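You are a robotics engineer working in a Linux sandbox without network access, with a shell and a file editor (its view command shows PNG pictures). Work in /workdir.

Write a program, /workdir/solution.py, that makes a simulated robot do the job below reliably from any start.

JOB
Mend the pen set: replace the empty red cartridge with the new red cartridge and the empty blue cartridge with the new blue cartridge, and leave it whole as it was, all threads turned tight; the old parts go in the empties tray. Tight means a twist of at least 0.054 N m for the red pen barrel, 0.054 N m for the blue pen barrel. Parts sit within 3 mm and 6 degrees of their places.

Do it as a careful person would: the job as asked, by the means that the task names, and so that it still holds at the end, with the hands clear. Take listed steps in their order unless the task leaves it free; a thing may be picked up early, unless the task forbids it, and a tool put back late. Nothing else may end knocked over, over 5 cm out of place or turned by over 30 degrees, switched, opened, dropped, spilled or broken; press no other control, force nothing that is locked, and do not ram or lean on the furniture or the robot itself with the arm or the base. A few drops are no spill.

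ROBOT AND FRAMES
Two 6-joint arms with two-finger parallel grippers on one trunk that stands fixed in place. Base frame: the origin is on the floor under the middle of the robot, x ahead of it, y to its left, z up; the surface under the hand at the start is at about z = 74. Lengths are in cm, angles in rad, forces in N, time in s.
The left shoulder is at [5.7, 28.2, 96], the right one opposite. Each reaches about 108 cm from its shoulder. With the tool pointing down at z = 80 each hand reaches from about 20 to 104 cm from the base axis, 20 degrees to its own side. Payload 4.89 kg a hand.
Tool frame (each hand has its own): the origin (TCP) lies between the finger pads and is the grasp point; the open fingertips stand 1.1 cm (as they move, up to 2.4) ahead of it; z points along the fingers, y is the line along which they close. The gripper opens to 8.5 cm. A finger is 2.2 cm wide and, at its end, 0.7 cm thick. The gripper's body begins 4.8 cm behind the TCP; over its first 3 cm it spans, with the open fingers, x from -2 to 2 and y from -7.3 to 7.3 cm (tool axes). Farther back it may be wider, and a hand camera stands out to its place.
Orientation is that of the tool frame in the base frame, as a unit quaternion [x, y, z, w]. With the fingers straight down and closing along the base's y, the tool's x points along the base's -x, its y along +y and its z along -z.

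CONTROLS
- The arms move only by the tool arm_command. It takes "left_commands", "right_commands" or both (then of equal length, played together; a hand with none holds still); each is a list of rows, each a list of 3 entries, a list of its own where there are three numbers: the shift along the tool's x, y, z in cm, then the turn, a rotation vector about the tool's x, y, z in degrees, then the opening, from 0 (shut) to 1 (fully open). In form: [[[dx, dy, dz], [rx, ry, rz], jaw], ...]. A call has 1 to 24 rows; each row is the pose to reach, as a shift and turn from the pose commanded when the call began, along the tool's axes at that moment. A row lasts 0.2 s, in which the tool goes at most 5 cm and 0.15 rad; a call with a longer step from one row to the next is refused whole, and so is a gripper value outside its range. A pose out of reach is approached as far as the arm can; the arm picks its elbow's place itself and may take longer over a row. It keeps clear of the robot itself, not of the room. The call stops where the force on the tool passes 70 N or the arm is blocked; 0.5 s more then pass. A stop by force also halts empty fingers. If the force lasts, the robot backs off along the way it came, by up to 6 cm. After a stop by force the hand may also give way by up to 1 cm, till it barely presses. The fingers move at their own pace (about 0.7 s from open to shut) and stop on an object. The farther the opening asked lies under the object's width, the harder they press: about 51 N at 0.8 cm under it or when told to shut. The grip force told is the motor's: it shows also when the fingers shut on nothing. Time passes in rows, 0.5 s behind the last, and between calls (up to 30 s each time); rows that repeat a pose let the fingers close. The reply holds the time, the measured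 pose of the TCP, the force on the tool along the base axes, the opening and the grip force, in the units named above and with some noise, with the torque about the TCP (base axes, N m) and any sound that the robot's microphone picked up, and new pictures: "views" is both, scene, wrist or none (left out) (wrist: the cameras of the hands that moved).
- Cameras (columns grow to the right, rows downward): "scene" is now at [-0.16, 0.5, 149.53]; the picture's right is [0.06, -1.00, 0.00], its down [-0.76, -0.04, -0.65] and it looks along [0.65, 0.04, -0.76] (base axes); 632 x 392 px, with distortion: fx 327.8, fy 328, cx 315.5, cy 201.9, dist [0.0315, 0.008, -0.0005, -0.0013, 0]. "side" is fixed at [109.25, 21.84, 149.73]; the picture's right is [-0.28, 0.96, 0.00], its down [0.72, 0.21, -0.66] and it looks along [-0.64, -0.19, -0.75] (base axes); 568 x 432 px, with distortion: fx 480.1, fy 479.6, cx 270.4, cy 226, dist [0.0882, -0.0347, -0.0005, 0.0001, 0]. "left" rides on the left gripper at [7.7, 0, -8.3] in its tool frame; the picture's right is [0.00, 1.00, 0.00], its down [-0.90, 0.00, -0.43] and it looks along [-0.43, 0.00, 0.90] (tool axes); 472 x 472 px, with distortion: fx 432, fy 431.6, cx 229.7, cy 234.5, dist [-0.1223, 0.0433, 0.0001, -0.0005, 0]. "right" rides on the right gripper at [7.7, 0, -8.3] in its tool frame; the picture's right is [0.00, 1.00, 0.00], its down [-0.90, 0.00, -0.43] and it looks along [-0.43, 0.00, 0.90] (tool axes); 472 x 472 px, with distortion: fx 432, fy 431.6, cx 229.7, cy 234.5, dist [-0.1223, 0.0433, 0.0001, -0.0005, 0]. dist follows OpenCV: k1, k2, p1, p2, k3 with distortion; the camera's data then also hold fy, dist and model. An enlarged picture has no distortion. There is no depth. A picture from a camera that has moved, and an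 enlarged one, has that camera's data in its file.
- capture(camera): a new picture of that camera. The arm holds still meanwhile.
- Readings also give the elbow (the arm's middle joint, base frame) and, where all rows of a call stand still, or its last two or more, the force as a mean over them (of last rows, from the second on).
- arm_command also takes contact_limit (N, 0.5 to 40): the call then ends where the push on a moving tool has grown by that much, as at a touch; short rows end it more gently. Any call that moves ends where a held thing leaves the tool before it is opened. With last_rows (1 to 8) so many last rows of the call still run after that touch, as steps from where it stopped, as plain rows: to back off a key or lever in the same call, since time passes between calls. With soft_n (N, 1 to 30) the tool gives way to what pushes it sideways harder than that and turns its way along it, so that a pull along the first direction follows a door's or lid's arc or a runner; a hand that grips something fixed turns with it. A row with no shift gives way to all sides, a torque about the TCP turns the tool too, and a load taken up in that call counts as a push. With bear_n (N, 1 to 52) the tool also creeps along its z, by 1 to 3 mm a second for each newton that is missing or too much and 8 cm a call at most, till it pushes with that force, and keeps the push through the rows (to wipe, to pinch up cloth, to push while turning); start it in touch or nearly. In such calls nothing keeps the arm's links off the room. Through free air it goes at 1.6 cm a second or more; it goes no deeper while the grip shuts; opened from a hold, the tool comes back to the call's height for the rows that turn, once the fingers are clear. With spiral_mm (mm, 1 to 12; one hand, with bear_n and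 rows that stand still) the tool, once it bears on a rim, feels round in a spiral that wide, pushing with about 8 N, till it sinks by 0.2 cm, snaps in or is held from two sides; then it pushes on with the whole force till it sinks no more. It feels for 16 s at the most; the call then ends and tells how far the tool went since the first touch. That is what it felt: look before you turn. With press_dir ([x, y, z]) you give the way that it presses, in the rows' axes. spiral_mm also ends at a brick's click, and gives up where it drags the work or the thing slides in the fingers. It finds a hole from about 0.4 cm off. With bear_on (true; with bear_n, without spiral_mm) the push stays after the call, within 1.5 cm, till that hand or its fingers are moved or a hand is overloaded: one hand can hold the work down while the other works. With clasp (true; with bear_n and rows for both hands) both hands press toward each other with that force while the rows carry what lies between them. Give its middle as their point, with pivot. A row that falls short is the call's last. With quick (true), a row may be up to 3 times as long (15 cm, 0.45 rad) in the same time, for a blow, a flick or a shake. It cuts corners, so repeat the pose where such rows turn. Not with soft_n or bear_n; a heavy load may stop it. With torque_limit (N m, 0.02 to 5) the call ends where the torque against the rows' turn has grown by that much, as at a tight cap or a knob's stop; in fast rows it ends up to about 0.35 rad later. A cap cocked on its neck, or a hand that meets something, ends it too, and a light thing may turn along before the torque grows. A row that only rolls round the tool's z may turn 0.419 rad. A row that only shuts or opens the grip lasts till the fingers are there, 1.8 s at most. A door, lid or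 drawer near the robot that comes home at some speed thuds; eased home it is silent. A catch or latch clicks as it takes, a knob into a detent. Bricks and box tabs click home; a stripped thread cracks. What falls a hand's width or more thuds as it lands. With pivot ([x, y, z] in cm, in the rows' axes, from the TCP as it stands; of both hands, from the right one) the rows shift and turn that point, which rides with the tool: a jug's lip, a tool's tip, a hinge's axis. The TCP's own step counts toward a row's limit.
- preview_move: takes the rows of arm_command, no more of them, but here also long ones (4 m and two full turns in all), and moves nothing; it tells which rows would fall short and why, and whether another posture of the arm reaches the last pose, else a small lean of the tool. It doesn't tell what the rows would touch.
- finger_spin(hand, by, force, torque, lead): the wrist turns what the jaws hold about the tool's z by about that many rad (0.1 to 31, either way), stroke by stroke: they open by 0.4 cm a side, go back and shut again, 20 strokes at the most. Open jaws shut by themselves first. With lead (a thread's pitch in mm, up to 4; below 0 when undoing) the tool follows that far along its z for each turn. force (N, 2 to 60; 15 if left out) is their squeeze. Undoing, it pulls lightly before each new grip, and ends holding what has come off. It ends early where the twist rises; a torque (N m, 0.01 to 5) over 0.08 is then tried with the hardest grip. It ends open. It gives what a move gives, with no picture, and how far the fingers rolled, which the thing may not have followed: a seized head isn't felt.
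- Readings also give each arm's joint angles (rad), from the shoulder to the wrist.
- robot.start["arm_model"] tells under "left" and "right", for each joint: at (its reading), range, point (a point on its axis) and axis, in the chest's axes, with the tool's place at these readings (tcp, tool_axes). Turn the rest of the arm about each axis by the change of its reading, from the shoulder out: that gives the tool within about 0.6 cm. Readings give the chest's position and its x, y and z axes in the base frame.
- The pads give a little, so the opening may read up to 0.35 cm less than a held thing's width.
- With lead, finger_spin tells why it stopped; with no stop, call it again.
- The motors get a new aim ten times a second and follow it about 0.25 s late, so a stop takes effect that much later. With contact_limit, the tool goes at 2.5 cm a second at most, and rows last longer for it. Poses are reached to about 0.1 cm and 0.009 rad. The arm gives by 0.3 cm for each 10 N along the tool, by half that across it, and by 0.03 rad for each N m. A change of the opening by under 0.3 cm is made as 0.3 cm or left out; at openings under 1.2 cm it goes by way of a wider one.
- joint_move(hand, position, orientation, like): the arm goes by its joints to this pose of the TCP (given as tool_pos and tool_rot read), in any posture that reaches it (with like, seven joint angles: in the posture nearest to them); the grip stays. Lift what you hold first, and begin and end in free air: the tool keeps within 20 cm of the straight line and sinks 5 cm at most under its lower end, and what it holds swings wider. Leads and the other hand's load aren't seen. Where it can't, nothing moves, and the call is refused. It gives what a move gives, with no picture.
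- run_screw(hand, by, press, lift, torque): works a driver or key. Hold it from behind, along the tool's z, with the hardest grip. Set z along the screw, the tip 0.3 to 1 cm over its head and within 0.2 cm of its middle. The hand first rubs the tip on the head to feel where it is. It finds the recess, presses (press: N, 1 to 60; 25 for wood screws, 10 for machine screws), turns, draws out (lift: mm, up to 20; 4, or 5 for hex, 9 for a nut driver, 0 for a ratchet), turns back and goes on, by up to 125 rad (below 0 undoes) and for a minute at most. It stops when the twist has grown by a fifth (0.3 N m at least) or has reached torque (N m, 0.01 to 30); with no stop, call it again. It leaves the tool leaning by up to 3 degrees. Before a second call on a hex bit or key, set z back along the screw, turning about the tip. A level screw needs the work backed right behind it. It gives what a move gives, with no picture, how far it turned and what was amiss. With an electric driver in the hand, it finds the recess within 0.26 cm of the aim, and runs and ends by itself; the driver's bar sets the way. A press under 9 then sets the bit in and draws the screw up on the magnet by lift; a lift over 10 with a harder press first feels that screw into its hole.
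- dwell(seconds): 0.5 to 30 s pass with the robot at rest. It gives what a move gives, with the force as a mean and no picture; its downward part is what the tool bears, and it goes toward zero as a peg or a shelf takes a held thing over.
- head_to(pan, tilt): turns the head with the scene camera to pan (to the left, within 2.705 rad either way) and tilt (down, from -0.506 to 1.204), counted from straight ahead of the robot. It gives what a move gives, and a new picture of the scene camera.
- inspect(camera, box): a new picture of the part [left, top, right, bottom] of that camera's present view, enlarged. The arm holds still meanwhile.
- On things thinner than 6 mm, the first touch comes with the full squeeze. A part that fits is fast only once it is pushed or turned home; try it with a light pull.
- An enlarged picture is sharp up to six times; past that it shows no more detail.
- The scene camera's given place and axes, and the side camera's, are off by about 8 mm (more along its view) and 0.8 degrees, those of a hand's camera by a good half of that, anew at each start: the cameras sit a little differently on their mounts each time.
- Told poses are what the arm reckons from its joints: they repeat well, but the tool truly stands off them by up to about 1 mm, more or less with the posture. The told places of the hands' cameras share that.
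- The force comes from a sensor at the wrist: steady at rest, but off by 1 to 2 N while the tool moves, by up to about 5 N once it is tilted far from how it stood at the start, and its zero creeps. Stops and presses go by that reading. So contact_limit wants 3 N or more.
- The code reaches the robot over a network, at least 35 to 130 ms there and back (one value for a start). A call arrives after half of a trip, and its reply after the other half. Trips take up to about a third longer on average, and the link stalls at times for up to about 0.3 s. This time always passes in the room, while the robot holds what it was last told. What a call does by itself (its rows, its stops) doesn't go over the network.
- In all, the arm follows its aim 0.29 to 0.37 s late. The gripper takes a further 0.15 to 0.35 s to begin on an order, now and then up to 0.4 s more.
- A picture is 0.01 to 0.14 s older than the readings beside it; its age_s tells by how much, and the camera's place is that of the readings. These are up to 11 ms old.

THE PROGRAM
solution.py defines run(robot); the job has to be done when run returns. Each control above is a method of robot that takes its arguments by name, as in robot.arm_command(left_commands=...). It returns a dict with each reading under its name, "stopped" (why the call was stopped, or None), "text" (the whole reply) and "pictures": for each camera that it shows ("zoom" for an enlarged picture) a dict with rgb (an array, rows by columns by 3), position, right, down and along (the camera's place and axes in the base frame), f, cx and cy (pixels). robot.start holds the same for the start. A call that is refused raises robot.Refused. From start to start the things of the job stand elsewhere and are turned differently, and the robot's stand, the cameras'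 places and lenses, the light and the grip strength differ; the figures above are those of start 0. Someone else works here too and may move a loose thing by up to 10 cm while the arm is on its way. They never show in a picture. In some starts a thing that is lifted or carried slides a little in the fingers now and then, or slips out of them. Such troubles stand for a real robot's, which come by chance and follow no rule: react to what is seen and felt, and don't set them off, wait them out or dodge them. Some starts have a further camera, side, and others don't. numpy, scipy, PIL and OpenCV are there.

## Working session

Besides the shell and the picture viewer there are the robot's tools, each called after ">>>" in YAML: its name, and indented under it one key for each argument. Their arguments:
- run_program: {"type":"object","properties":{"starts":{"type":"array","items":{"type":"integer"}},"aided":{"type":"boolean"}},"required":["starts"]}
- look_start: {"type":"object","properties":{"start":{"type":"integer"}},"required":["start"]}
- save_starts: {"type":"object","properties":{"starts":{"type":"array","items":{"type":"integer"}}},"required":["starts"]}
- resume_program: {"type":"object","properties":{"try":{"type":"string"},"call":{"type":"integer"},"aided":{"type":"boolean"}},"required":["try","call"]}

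Start 0 reads:
t: 0.0
left_tool_pos: [58.54, 27.59, 109.17]
left_tool_rot: [-0.001, 1.0, 0.001, 0.0]
left_wrist_force: [-0.1, -0.2, 0.0]
left_wrist_torque: [0.03, -0.01, 0.0]
left_grip_width: 8.53
left_finger_force: 0.0
left_joint angles: [0.019, 0.093, 0.0, 1.606, 1.698, 1.573, 0.021]
left_elbow: [9.9, 41.2, 138.29]
right_tool_pos: [63.76, -15.49, 101.17]
right_tool_rot: [0.0, 1.0, 0.0, -0.001]
right_wrist_force: [-0.1, 0.1, -0.1]
right_wrist_torque: [-0.02, -0.02, 0.0]
right_grip_width: 8.53
right_finger_force: 0.0
right_joint angles: [0.218, 0.346, 0.0, 1.497, 1.843, 1.571, 0.218]
right_elbow: [19.89, -38.18, 136.0]
chest position: [0.03, -0.01, 96.0]
chest axes: [[1.0, -0.0004, 0.0], [0.0004, 1.0, 0.0], [0.0, 0.0, 1.0]]
head pan, tilt: [0.059, 0.859]
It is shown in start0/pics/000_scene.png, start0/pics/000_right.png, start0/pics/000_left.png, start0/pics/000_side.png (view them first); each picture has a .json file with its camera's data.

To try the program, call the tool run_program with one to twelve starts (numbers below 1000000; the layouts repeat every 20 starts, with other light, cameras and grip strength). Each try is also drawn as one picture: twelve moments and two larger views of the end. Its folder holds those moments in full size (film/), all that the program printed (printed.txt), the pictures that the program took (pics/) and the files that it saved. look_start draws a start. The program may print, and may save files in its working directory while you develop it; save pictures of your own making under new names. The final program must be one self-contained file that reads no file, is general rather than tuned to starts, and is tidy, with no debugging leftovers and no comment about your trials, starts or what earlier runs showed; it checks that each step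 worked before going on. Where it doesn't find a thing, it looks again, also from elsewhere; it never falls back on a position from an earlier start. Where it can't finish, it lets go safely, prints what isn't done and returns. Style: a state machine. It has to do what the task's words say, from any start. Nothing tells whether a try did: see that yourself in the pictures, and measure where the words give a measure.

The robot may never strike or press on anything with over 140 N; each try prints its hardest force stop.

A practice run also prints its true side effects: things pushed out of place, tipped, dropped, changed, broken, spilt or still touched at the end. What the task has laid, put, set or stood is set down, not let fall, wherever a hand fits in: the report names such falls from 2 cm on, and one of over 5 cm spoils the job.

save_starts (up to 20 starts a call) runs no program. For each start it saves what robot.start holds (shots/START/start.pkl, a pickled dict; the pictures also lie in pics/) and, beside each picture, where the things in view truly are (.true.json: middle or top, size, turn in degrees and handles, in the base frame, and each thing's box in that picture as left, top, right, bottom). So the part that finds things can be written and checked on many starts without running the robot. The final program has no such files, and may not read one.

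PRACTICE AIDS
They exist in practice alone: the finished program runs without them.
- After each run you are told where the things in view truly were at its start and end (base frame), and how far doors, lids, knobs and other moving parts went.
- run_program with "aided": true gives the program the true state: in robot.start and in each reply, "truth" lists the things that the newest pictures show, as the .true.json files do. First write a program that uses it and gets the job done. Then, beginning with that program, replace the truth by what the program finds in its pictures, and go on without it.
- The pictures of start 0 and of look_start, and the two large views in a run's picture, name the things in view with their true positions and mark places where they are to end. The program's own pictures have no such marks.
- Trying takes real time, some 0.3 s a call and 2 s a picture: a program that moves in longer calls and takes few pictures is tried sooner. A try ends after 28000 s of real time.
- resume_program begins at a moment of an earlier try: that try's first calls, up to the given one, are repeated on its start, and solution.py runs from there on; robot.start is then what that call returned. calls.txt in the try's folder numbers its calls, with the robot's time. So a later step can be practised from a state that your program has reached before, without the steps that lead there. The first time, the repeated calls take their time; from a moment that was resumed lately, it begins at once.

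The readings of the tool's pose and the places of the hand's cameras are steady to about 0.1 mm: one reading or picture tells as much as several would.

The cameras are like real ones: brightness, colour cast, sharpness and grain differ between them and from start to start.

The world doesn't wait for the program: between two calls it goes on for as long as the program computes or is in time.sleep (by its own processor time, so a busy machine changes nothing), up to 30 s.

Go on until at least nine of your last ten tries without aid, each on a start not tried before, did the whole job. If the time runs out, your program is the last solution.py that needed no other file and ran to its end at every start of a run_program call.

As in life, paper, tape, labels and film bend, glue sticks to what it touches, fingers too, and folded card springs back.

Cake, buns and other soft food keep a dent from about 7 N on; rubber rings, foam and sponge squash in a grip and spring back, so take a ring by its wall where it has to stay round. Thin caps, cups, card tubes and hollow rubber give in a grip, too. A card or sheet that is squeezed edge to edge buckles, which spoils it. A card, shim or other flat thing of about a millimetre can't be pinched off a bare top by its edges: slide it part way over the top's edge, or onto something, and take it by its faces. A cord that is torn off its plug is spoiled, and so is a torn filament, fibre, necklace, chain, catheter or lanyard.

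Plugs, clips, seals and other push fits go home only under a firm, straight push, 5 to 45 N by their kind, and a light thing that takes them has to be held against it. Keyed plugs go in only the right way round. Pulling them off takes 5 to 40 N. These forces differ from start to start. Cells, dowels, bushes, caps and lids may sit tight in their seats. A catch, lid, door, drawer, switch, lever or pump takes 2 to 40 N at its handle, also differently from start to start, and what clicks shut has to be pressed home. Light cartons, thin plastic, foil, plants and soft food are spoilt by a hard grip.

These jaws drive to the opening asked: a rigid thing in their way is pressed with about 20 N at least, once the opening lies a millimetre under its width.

```bash
cd /workdir; ls -laR . | head -50; for f in start0/pics/*.json; do echo $f; cat $f; echo; done; nproc; free -g; python3 -V
```

```text
.:
total 16
drwxr-xr-x  4 agent agent 4096 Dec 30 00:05 .
drwxr-xr-x 22 root  root  4096 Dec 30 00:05 ..
drwxr-xr-x  2 agent agent 4096 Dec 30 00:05 pics
drwxr-xr-x  3 agent agent 4096 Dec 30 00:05 start0

./pics:
total 8
drwxr-xr-x 2 agent agent 4096 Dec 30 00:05 .
drwxr-xr-x 4 agent agent 4096 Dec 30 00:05 ..

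./start0:
total 12
drwxr-xr-x 3 agent agent 4096 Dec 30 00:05 .
drwxr-xr-x 4 agent agent 4096 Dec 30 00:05 ..
drwxr-xr-x 2 agent agent 4096 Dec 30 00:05 pics

./start0/pics:
total 1512
drwxr-xr-x 2 agent agent   4096 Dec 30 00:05 .
drwxr-xr-x 3 agent agent   4096 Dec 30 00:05 ..
-rw-r--r-- 1 agent agent    272 Jan  1  1970 000_left.json
-rw-r--r-- 1 agent agent 342471 Jan  1  1970 000_left.png
-rw-r--r-- 1 agent agent    271 Jan  1  1970 000_right.json
-rw-r--r-- 1 agent agent 331702 Jan  1  1970 000_right.png
-rw-r--r-- 1 agent agent    271 Jan  1  1970 000_scene.json
-rw-r--r-- 1 agent agent 409739 Jan  1  1970 000_scene.png
-rw-r--r-- 1 agent agent    276 Jan  1  1970 000_side.json
-rw-r--r-- 1 agent agent 433420 Jan  1  1970 000_side.png
start0/pics/000_left.json
{"position": [50.83, 27.5, 117.46], "right": [-0.0001, 1.0, 0.0013], "down": [0.9022, -0.0005, 0.4313], "along": [0.4313, 0.0011, -0.9022], "f": 432.0, "cx": 229.7, "cy": 234.5, "fy": 431.6, "dist": [-0.1223, 0.0433, 0.0001, -0.0005, 0], "model": "radial", "age_s": 0.017}
start0/pics/000_right.json
{"position": [56.01, -15.43, 109.43], "right": [0.0006, 1.0, 0.0005], "down": [0.903, -0.0007, 0.4297], "along": [0.4297, 0.0002, -0.903], "f": 432.0, "cx": 229.7, "cy": 234.5, "fy": 431.6, "dist": [-0.1223, 0.0433, 0.0001, -0.0005, 0], "model": "radial", "age_s": 0.017}
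start0/pics/000_scene.json
{"position": [-0.16, 0.5, 149.53], "right": [0.0594, -0.9982, 0.0], "down": [-0.7558, -0.045, -0.6532], "along": [0.6521, 0.0388, -0.7572], "f": 327.8, "cx": 315.5, "cy": 201.9, "fy": 328.0, "dist": [0.0315, 0.008, -0.0005, -0.0013, 0], "model": "radial", "age_s": 0.019}
start0/pics/000_side.json
{"position": [109.25, 21.84, 149.73], "right": [-0.2816, 0.9595, 0.0], "down": [0.7184, 0.2108, -0.6629], "along": [-0.6361, -0.1867, -0.7487], "f": 480.1, "cx": 270.4, "cy": 226.0, "fy": 479.6, "dist": [0.0882, -0.0347, -0.0005, 0.0001, 0], "model": "radial", "age_s": 0.042}
2
               total        used        free      shared  buff/cache   available
Mem:               3           0           3           0           0           3
Swap:              0           0           0
Python 3.13.15
```

View /workdir/start0/pics/000_scene.png

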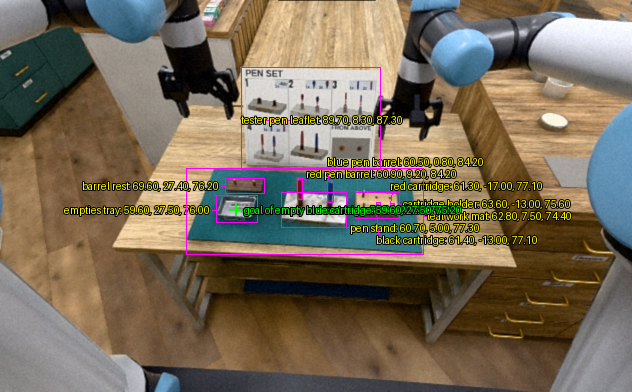

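View /workdir/start0/pics/000_right.png

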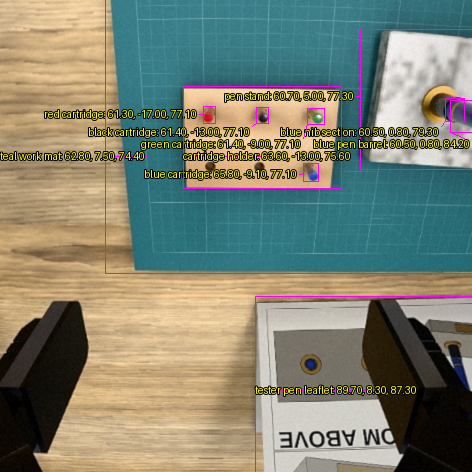

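View /workdir/start0/pics/000_left.png

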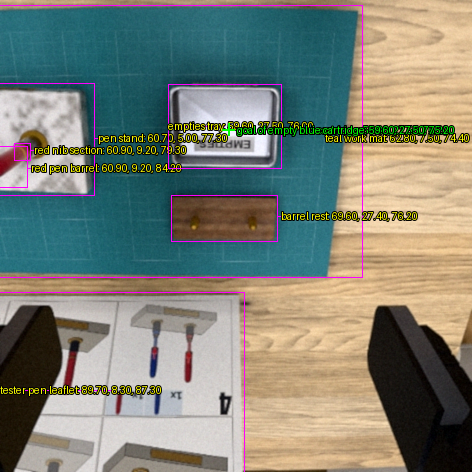

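View /workdir/start0/pics/000_side.png

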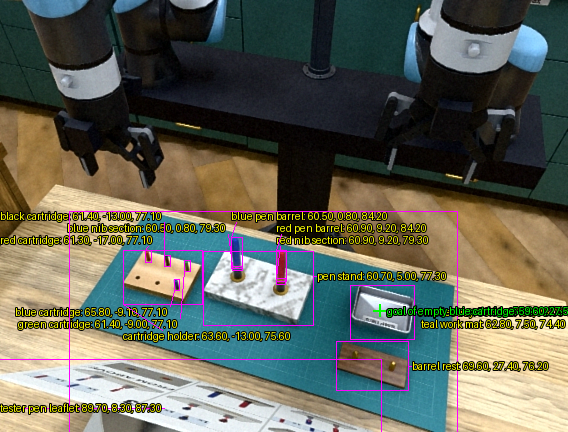

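>>> save_starts:
  starts: [0,1,2,3,4,5,6,7,8,9,10,11,12,13,14,15,16,17,18,19]

```text
shots/0: start.pkl, pics/000_scene.true.json, pics/000_right.true.json, pics/000_left.true.json, pics/000_side.true.json
shots/1: start.pkl, pics/000_scene.true.json, pics/000_right.true.json, pics/000_left.true.json, pics/000_side.true.json
shots/2: start.pkl, pics/000_scene.true.json, pics/000_right.true.json, pics/000_left.true.json, pics/000_side.true.json
shots/3: start.pkl, pics/000_scene.true.json, pics/000_right.true.json, pics/000_left.true.json, pics/000_side.true.json
shots/4: start.pkl, pics/000_scene.true.json, pics/000_right.true.json, pics/000_left.true.json, pics/000_side.true.json
shots/5: start.pkl, pics/000_scene.true.json, pics/000_right.true.json, pics/000_left.true.json, pics/000_side.true.json
shots/6: start.pkl, pics/000_scene.true.json, pics/000_right.true.json, pics/000_left.true.json, pics/000_side.true.json
shots/7: start.pkl, pics/000_scene.true.json, pics/000_right.true.json, pics/000_left.true.json, pics/000_side.true.json
shots/8: start.pkl, pics/000_scene.true.json, pics/000_right.true.json, pics/000_left.true.json, pics/000_side.true.json
shots/9: start.pkl, pics/000_scene.true.json, pics/000_right.true.json, pics/000_left.true.json, pics/000_side.true.json
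shots/10: start.pkl, pics/000_scene.true.json, pics/000_right.true.json, pics/000_left.true.json, pics/000_side.true.json
shots/11: start.pkl, pics/000_scene.true.json, pics/000_right.true.json, pics/000_left.true.json, pics/000_side.true.json
shots/12: start.pkl, pics/000_scene.true.json, pics/000_right.true.json, pics/000_left.true.json, pics/000_side.true.json
shots/13: start.pkl, pics/000_scene.true.json, pics/000_right.true.json, pics/000_left.true.json, pics/000_side.true.json
shots/14: start.pkl, pics/000_scene.true.json, pics/000_right.true.json, pics/000_left.true.json, pics/000_side.true.json
shots/15: start.pkl, pics/000_scene.true.json, pics/000_right.true.json, pics/000_left.true.json, pics/000_side.true.json
shots/16: start.pkl, pics/000_scene.true.json, pics/000_right.true.json, pics/000_left.true.json, pics/000_side.true.json
shots/17: start.pkl, pics/000_scene.true.json, pics/000_right.true.json, pics/000_left.true.json, pics/000_side.true.json
shots/18: start.pkl, pics/000_scene.true.json, pics/000_right.true.json, pics/000_left.true.json, pics/000_side.true.json
shots/19: start.pkl, pics/000_scene.true.json, pics/000_right.true.json, pics/000_left.true.json, pics/000_side.true.json
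```

```bash
cd /workdir; ls -R shots/0; cat shots/0/pics/000_scene.true.json; echo; cat shots/0/pics/000_right.true.json; python3 -c "
import pickle
d=pickle.load(open('shots/0/start.pkl','rb'))
for k,v in d.items():
    if k=='pictures':
        for c,p in v.items(): print(c,{a:(b if a!='rgb' else b.shape) for a,b in p.items()})
    else: print(k,repr(v)[:3000])
"
```

```text
shots/0:
pics
start.pkl

shots/0/pics:
000_left.json
000_left.png
000_left.true.json
000_right.json
000_right.png
000_right.true.json
000_scene.json
000_scene.png
000_scene.true.json
000_side.json
000_side.png
000_side.true.json
{"time_s": 0.0, "things": [{"name": "pen stand", "centre": [60.7, 5.0, 77.3], "size": [18.0, 10.0, 5.0], "yaw": -93.0, "tilt": 0, "foot_top_z": [74.8, 79.8], "box": [281, 192, 346, 227]}, {"name": "red nib section", "centre": [60.9, 9.2, 79.3], "size": [1.6, 1.5, 4.1], "yaw": -93.0, "tilt": 0, "foot_top_z": [77.2, 81.3]}, {"name": "red cartridge", "centre": [61.3, -17.0, 77.1], "size": [0.7, 0.7, 3.8], "yaw": -91.0, "tilt": 0, "foot_top_z": [75.2, 79.0], "box": [390, 203, 394, 211]}, {"name": "red pen barrel", "centre": [60.9, 9.2, 84.2], "size": [1.6, 1.5, 7.2], "yaw": -93.0, "tilt": 0, "foot_top_z": [80.6, 87.9], "box": [297, 178, 302, 199]}, {"name": "blue nib section", "centre": [60.5, 0.8, 79.3], "size": [1.6, 1.5, 4.1], "yaw": -93.0, "tilt": 0, "foot_top_z": [77.2, 81.3]}, {"name": "blue cartridge", "centre": [65.8, -9.1, 77.1], "size": [0.7, 0.7, 3.8], "yaw": -91.0, "tilt": 0, "foot_top_z": [75.2, 79.0]}, {"name": "blue pen barrel", "centre": [60.5, 0.8, 84.2], "size": [1.6, 1.5, 7.2], "yaw": -93.0, "tilt": 0, "foot_top_z": [80.6, 87.9], "box": [327, 181, 333, 202]}, {"name": "empties tray", "top": [59.6, 27.5, 75.2], "size": [9.2, 6.6], "yaw": -91.0}, {"name": "black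 cartridge", "centre": [61.4, -13.0, 77.1], "size": [0.7, 0.7, 3.8], "yaw": -91.0, "tilt": 0, "foot_top_z": [75.2, 79.0], "box": [376, 202, 380, 210]}, {"name": "green cartridge", "centre": [61.4, -9.0, 77.1], "size": [0.7, 0.7, 3.8], "yaw": -91.0, "tilt": 0, "foot_top_z": [75.2, 79.0]}, {"name": "cartridge holder", "centre": [63.6, -13.0, 75.6], "size": [12.0, 8.0, 1.7], "yaw": -91.0, "tilt": 0, "foot_top_z": [74.8, 76.5], "box": [355, 192, 399, 218]}, {"name": "empties tray", "centre": [59.6, 27.5, 76.0], "size": [10.0, 7.5, 2.5], "yaw": -91.0, "tilt": 0, "foot_top_z": [74.8, 77.3], "box": [216, 195, 257, 222]}, {"name": "teal work mat", "centre": [62.8, 7.5, 74.4], "size": [64.0, 28.0, 0.8], "yaw": -91.0, "tilt": 0, "foot_top_z": [74.0, 74.8], "box": [186, 168, 423, 254]}, {"name": "barrel rest", "centre": [69.6, 27.4, 76.2], "size": [11.0, 5.0, 2.8], "yaw": -91.0, "tilt": 0, "foot_top_z": [74.8, 77.6], "box": [225, 178, 264, 193]}, {"name": "tester pen leaflet", "centre": [89.7, 8.3, 87.3], "size": [42.0, 19.3, 26.5], "yaw": -89.0, "tilt": 0, "foot_top_z": [74.0, 100.5], "box": [241, 67, 380, 169]}]}
{"time_s": 0.0, "things": [{"name": "pen stand", "centre": [60.7, 5.0, 77.3], "size": [18.0, 10.0, 5.0], "yaw": -93.0, "tilt": 0, "foot_top_z": [74.8, 79.8], "box": [360, 29, 480, 169]}, {"name": "red nib section", "centre": [60.9, 9.2, 79.3], "size": [1.6, 1.5, 4.1], "yaw": -93.0, "tilt": 0, "foot_top_z": [77.2, 81.3]}, {"name": "red cartridge", "centre": [61.3, -17.0, 77.1], "size": [0.7, 0.7, 3.8], "yaw": -91.0, "tilt": 0, "foot_top_z": [75.2, 79.0], "box": [203, 106, 215, 123]}, {"name": "red pen barrel", "centre": [60.9, 9.2, 84.2], "size": [1.6, 1.5, 7.2], "yaw": -93.0, "tilt": 0, "foot_top_z": [80.6, 87.9]}, {"name": "blue nib section", "centre": [60.5, 0.8, 79.3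], "size": [1.6, 1.5, 4.1], "yaw": -93.0, "tilt": 0, "foot_top_z": [77.2, 81.3], "box": [445, 98, 464, 121]}, {"name": "blue cartridge", "centre": [65.8, -9.1, 77.1], "size": [0.7, 0.7, 3.8], "yaw": -91.0, "tilt": 0, "foot_top_z": [75.2, 79.0], "box": [303, 163, 318, 181]}, {"name": "blue pen barrel", "centre": [60.5, 0.8, 84.2], "size": [1.6, 1.5, 7.2], "yaw": -93.0, "tilt": 0, "foot_top_z": [80.6, 87.9], "box": [450, 100, 479, 132]}, {"name": "empties tray", "top": [59.6, 27.5, 75.2], "size": [9.2, 6.6], "yaw": -91.0}, {"name": "black cartridge", "centre": [61.4, -13.0, 77.1], "size": [0.7, 0.7, 3.8], "yaw": -91.0, "tilt": 0, "foot_top_z": [75.2, 79.0], "box": [256, 107, 268, 123]}, {"name": "green cartridge", "centre": [61.4, -9.0, 77.1], "size": [0.7, 0.7, 3.8], "yaw": -91.0, "tilt": 0, "foot_top_z": [75.2, 79.0], "box": [307, 108, 324, 124]}, {"name": "cartridge holder", "centre": [63.6, -13.0, 75.6], "size": [12.0, 8.0, 1.7], "yaw": -91.0, "tilt": 0, "foot_top_z": [74.8, 76.5], "box": [183, 86, 341, 188]}, {"name": "empties tray", "centre": [59.6, 27.5, 76.0], "size": [10.0, 7.5, 2.5], "yaw": -91.0, "tilt": 0, "foot_top_z": [74.8, 77.3]}, {"name": "teal work mat", "centre": [62.8, 7.5, 74.4], "size": [64.0, 28.0, 0.8], "yaw": -91.0, "tilt": 0, "foot_top_z": [74.0, 74.8], "box": [105, -14, 480, 273]}, {"name": "barrel rest", "centre": [69.6, 27.4, 76.2], "size": [11.0, 5.0, 2.8], "yaw": -91.0, "tilt": 0, "foot_top_z": [74.8, 77.6]}, {"name": "tester pen leaflet", "centre": [89.7, 8.3, 87.3], "size": [42.0, 19.3, 26.5], "yaw": -89.0, "tilt": 0, "foot_top_z": [74.0, 100.5], "box": [255, 296, 480, 485]}]}stopped None
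text 't: 0.0\nleft_tool_pos: [58.54, 27.59, 109.17]\nleft_tool_rot: [-0.001, 1.0, 0.001, 0.0]\nleft_wrist_force: [-0.1, -0.2, 0.0]\nleft_wrist_torque: [0.03, -0.01, 0.0]\nleft_grip_width: 8.53\nleft_finger_force: 0.0\nleft_joint angles: [0.019, 0.093, 0.0, 1.606, 1.698, 1.573, 0.021]\nleft_elbow: [9.9, 41.2, 138.29]\nright_tool_pos: [63.76, -15.49, 101.17]\nright_tool_rot: [0.0, 1.0, 0.0, -0.001]\nright_wrist_force: [-0.1, 0.1, -0.1]\nright_wrist_torque: [-0.02, -0.02, 0.0]\nright_grip_width: 8.53\nright_finger_force: 0.0\nright_joint angles: [0.218, 0.346, 0.0, 1.497, 1.843, 1.571, 0.218]\nright_elbow: [19.89, -38.18, 136.0]\nchest position: [0.03, -0.01, 96.0]\nchest axes: [[1.0, -0.0004, 0.0], [0.0004, 1.0, 0.0], [0.0, 0.0, 1.0]]\nhead pan, tilt: [0.059, 0.859]'
t 0.0
left_tool_pos [58.54, 27.59, 109.17]
left_tool_rot [-0.001, 1.0, 0.001, 0.0]
left_wrist_force [-0.1, -0.2, 0.0]
left_wrist_torque [0.03, -0.01, 0.0]
left_grip_width 8.53
left_finger_force 0.0
left_joint angles [0.019, 0.093, 0.0, 1.606, 1.698, 1.573, 0.021]
left_elbow [9.9, 41.2, 138.29]
right_tool_pos [63.76, -15.49, 101.17]
right_tool_rot [0.0, 1.0, 0.0, -0.001]
right_wrist_force [-0.1, 0.1, -0.1]
right_wrist_torque [-0.02, -0.02, 0.0]
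right_grip_width 8.53
right_finger_force 0.0
right_joint angles [0.218, 0.346, 0.0, 1.497, 1.843, 1.571, 0.218]
right_elbow [19.89, -38.18, 136.0]
chest position [0.03, -0.01, 96.0]
chest axes [[1.0, -0.0004, 0.0], [0.0004, 1.0, 0.0], [0.0, 0.0, 1.0]]
head pan, tilt [0.059, 0.859]
scene {'position': array([ -0.16,   0.5 , 149.53]), 'right': array([ 0.0594, -0.9982,  0.    ]), 'down': array([-0.7558, -0.045 , -0.6532]), 'along': array([ 0.6521,  0.0388, -0.7572]), 'f': 327.8, 'cx': 315.5, 'cy': 201.9, 'fy': 328.0, 'dist': array([ 0.0315,  0.008 , -0.0005, -0.0013,  0.    ]), 'model': 'radial', 'age_s': 0.019, 'rgb': (392, 632, 3)}
right {'position': array([ 56.01, -15.43, 109.43]), 'right': array([6.e-04, 1.e+00, 5.e-04]), 'down': array([ 9.030e-01, -7.000e-04,  4.297e-01]), 'along': array([ 4.297e-01,  2.000e-04, -9.030e-01]), 'f': 432.0, 'cx': 229.7, 'cy': 234.5, 'fy': 431.6, 'dist': array([-1.223e-01,  4.330e-02,  1.000e-04, -5.000e-04,  0.000e+00]), 'model': 'radial', 'age_s': 0.017, 'rgb': (472, 472, 3)}
left {'position': array([ 50.83,  27.5 , 117.46]), 'right': array([-1.0e-04,  1.0e+00,  1.3e-03]), 'down': array([ 9.022e-01, -5.000e-04,  4.313e-01]), 'along': array([ 0.4313,  0.0011, -0.9022]), 'f': 432.0, 'cx': 229.7, 'cy': 234.5, 'fy': 431.6, 'dist': array([-1.223e-01,  4.330e-02,  1.000e-04, -5.000e-04,  0.000e+00]), 'model': 'radial', 'age_s': 0.017, 'rgb': (472, 472, 3)}
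side {'position': array([109.25,  21.84, 149.73]), 'right': array([-0.2816,  0.9595,  0.    ]), 'down': array([ 0.7184,  0.2108, -0.6629]), 'along': array([-0.6361, -0.1867, -0.7487]), 'f': 480.1, 'cx': 270.4, 'cy': 226.0, 'fy': 479.6, 'dist': array([ 0.0882, -0.0347, -0.0005,  0.0001,  0.    ]), 'model': 'radial', 'age_s': 0.042, 'rgb': (432, 568, 3)}
arm_model {'left': {'at': [0.0192, 0.09163, 0.00017, 1.6064, 1.69873, 1.57184, 0.02094], 'range': [[-2.96706, 2.96706], [-1.65806, 1.95477], [0.0, 0.0], [0.03491, 2.86234], [-1.15192, 4.76475], [-2.96706, 2.96706], [-3.05433, 3.05433]], 'point': [[6.0, 42.0, 0.0], [5.73, 28.2, 0.0], [5.73, 28.2, 0.0], [9.88, 41.23, 42.32], [48.75, 40.48, 37.34], [48.51, 27.78, 37.34], [58.51, 27.6, 27.35]], 'axis': [[0.0, 0.0, -1.0], [0.0193, 0.9998, 0.0], [0.0, 0.0, 0.0], [0.0193, 0.9998, 0.0], [-0.0193, -0.9998, 0.0], [0.9998, -0.0193, 0.0005], [-0.0006, -0.001, 1.0]], 'slides': [False, False, False, False, False, False, False], 'tcp': [58.52, 27.61, 13.14], 'tool_axes': [[-1.0, -0.0017, -0.0006], [-0.0017, 1.0, 0.001], [0.0006, 0.001, -1.0]]}, 'right': {'at': [0.21817, 0.34627, 0.0, 1.49784, 1.84342, 1.57045, 0.21747], 'range': [[-2.96706, 2.96706], [-1.65806, 1.95477], [0.0, 0.0], [0.03491, 2.86234], [-1.15192, 4.76475], [-2.96706, 2.96706], [-3.05433, 3.05433]], 'point': [[6.0, -42.0, 0.0], [3.01, -28.53, 0.0], [3.01, -28.53, 0.0], [19.93, -38.19, 39.98], [56.78, -30.02, 29.39], [54.03, -17.62, 29.39], [63.79, -15.46, 19.38]], 'axis': [[0.0, 0.0, 1.0], [-0.2165, 0.9763, 0.0], [0.0, 0.0, 0.0], [-0.2165, 0.9763, 0.0], [0.2165, -0.9763, 0.0], [-0.9763, -0.2165, 0.0009], [-0.0009, 0.0002, -1.0]], 'slides': [False, False, False, False, False, False, False], 'tcp': [63.77, -15.45, 5.18], 'tool_axes': [[-1.0, -0.0008, 0.0009], [-0.0008, 1.0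, 0.0002], [-0.0009, 0.0002, -1.0]]}}
```

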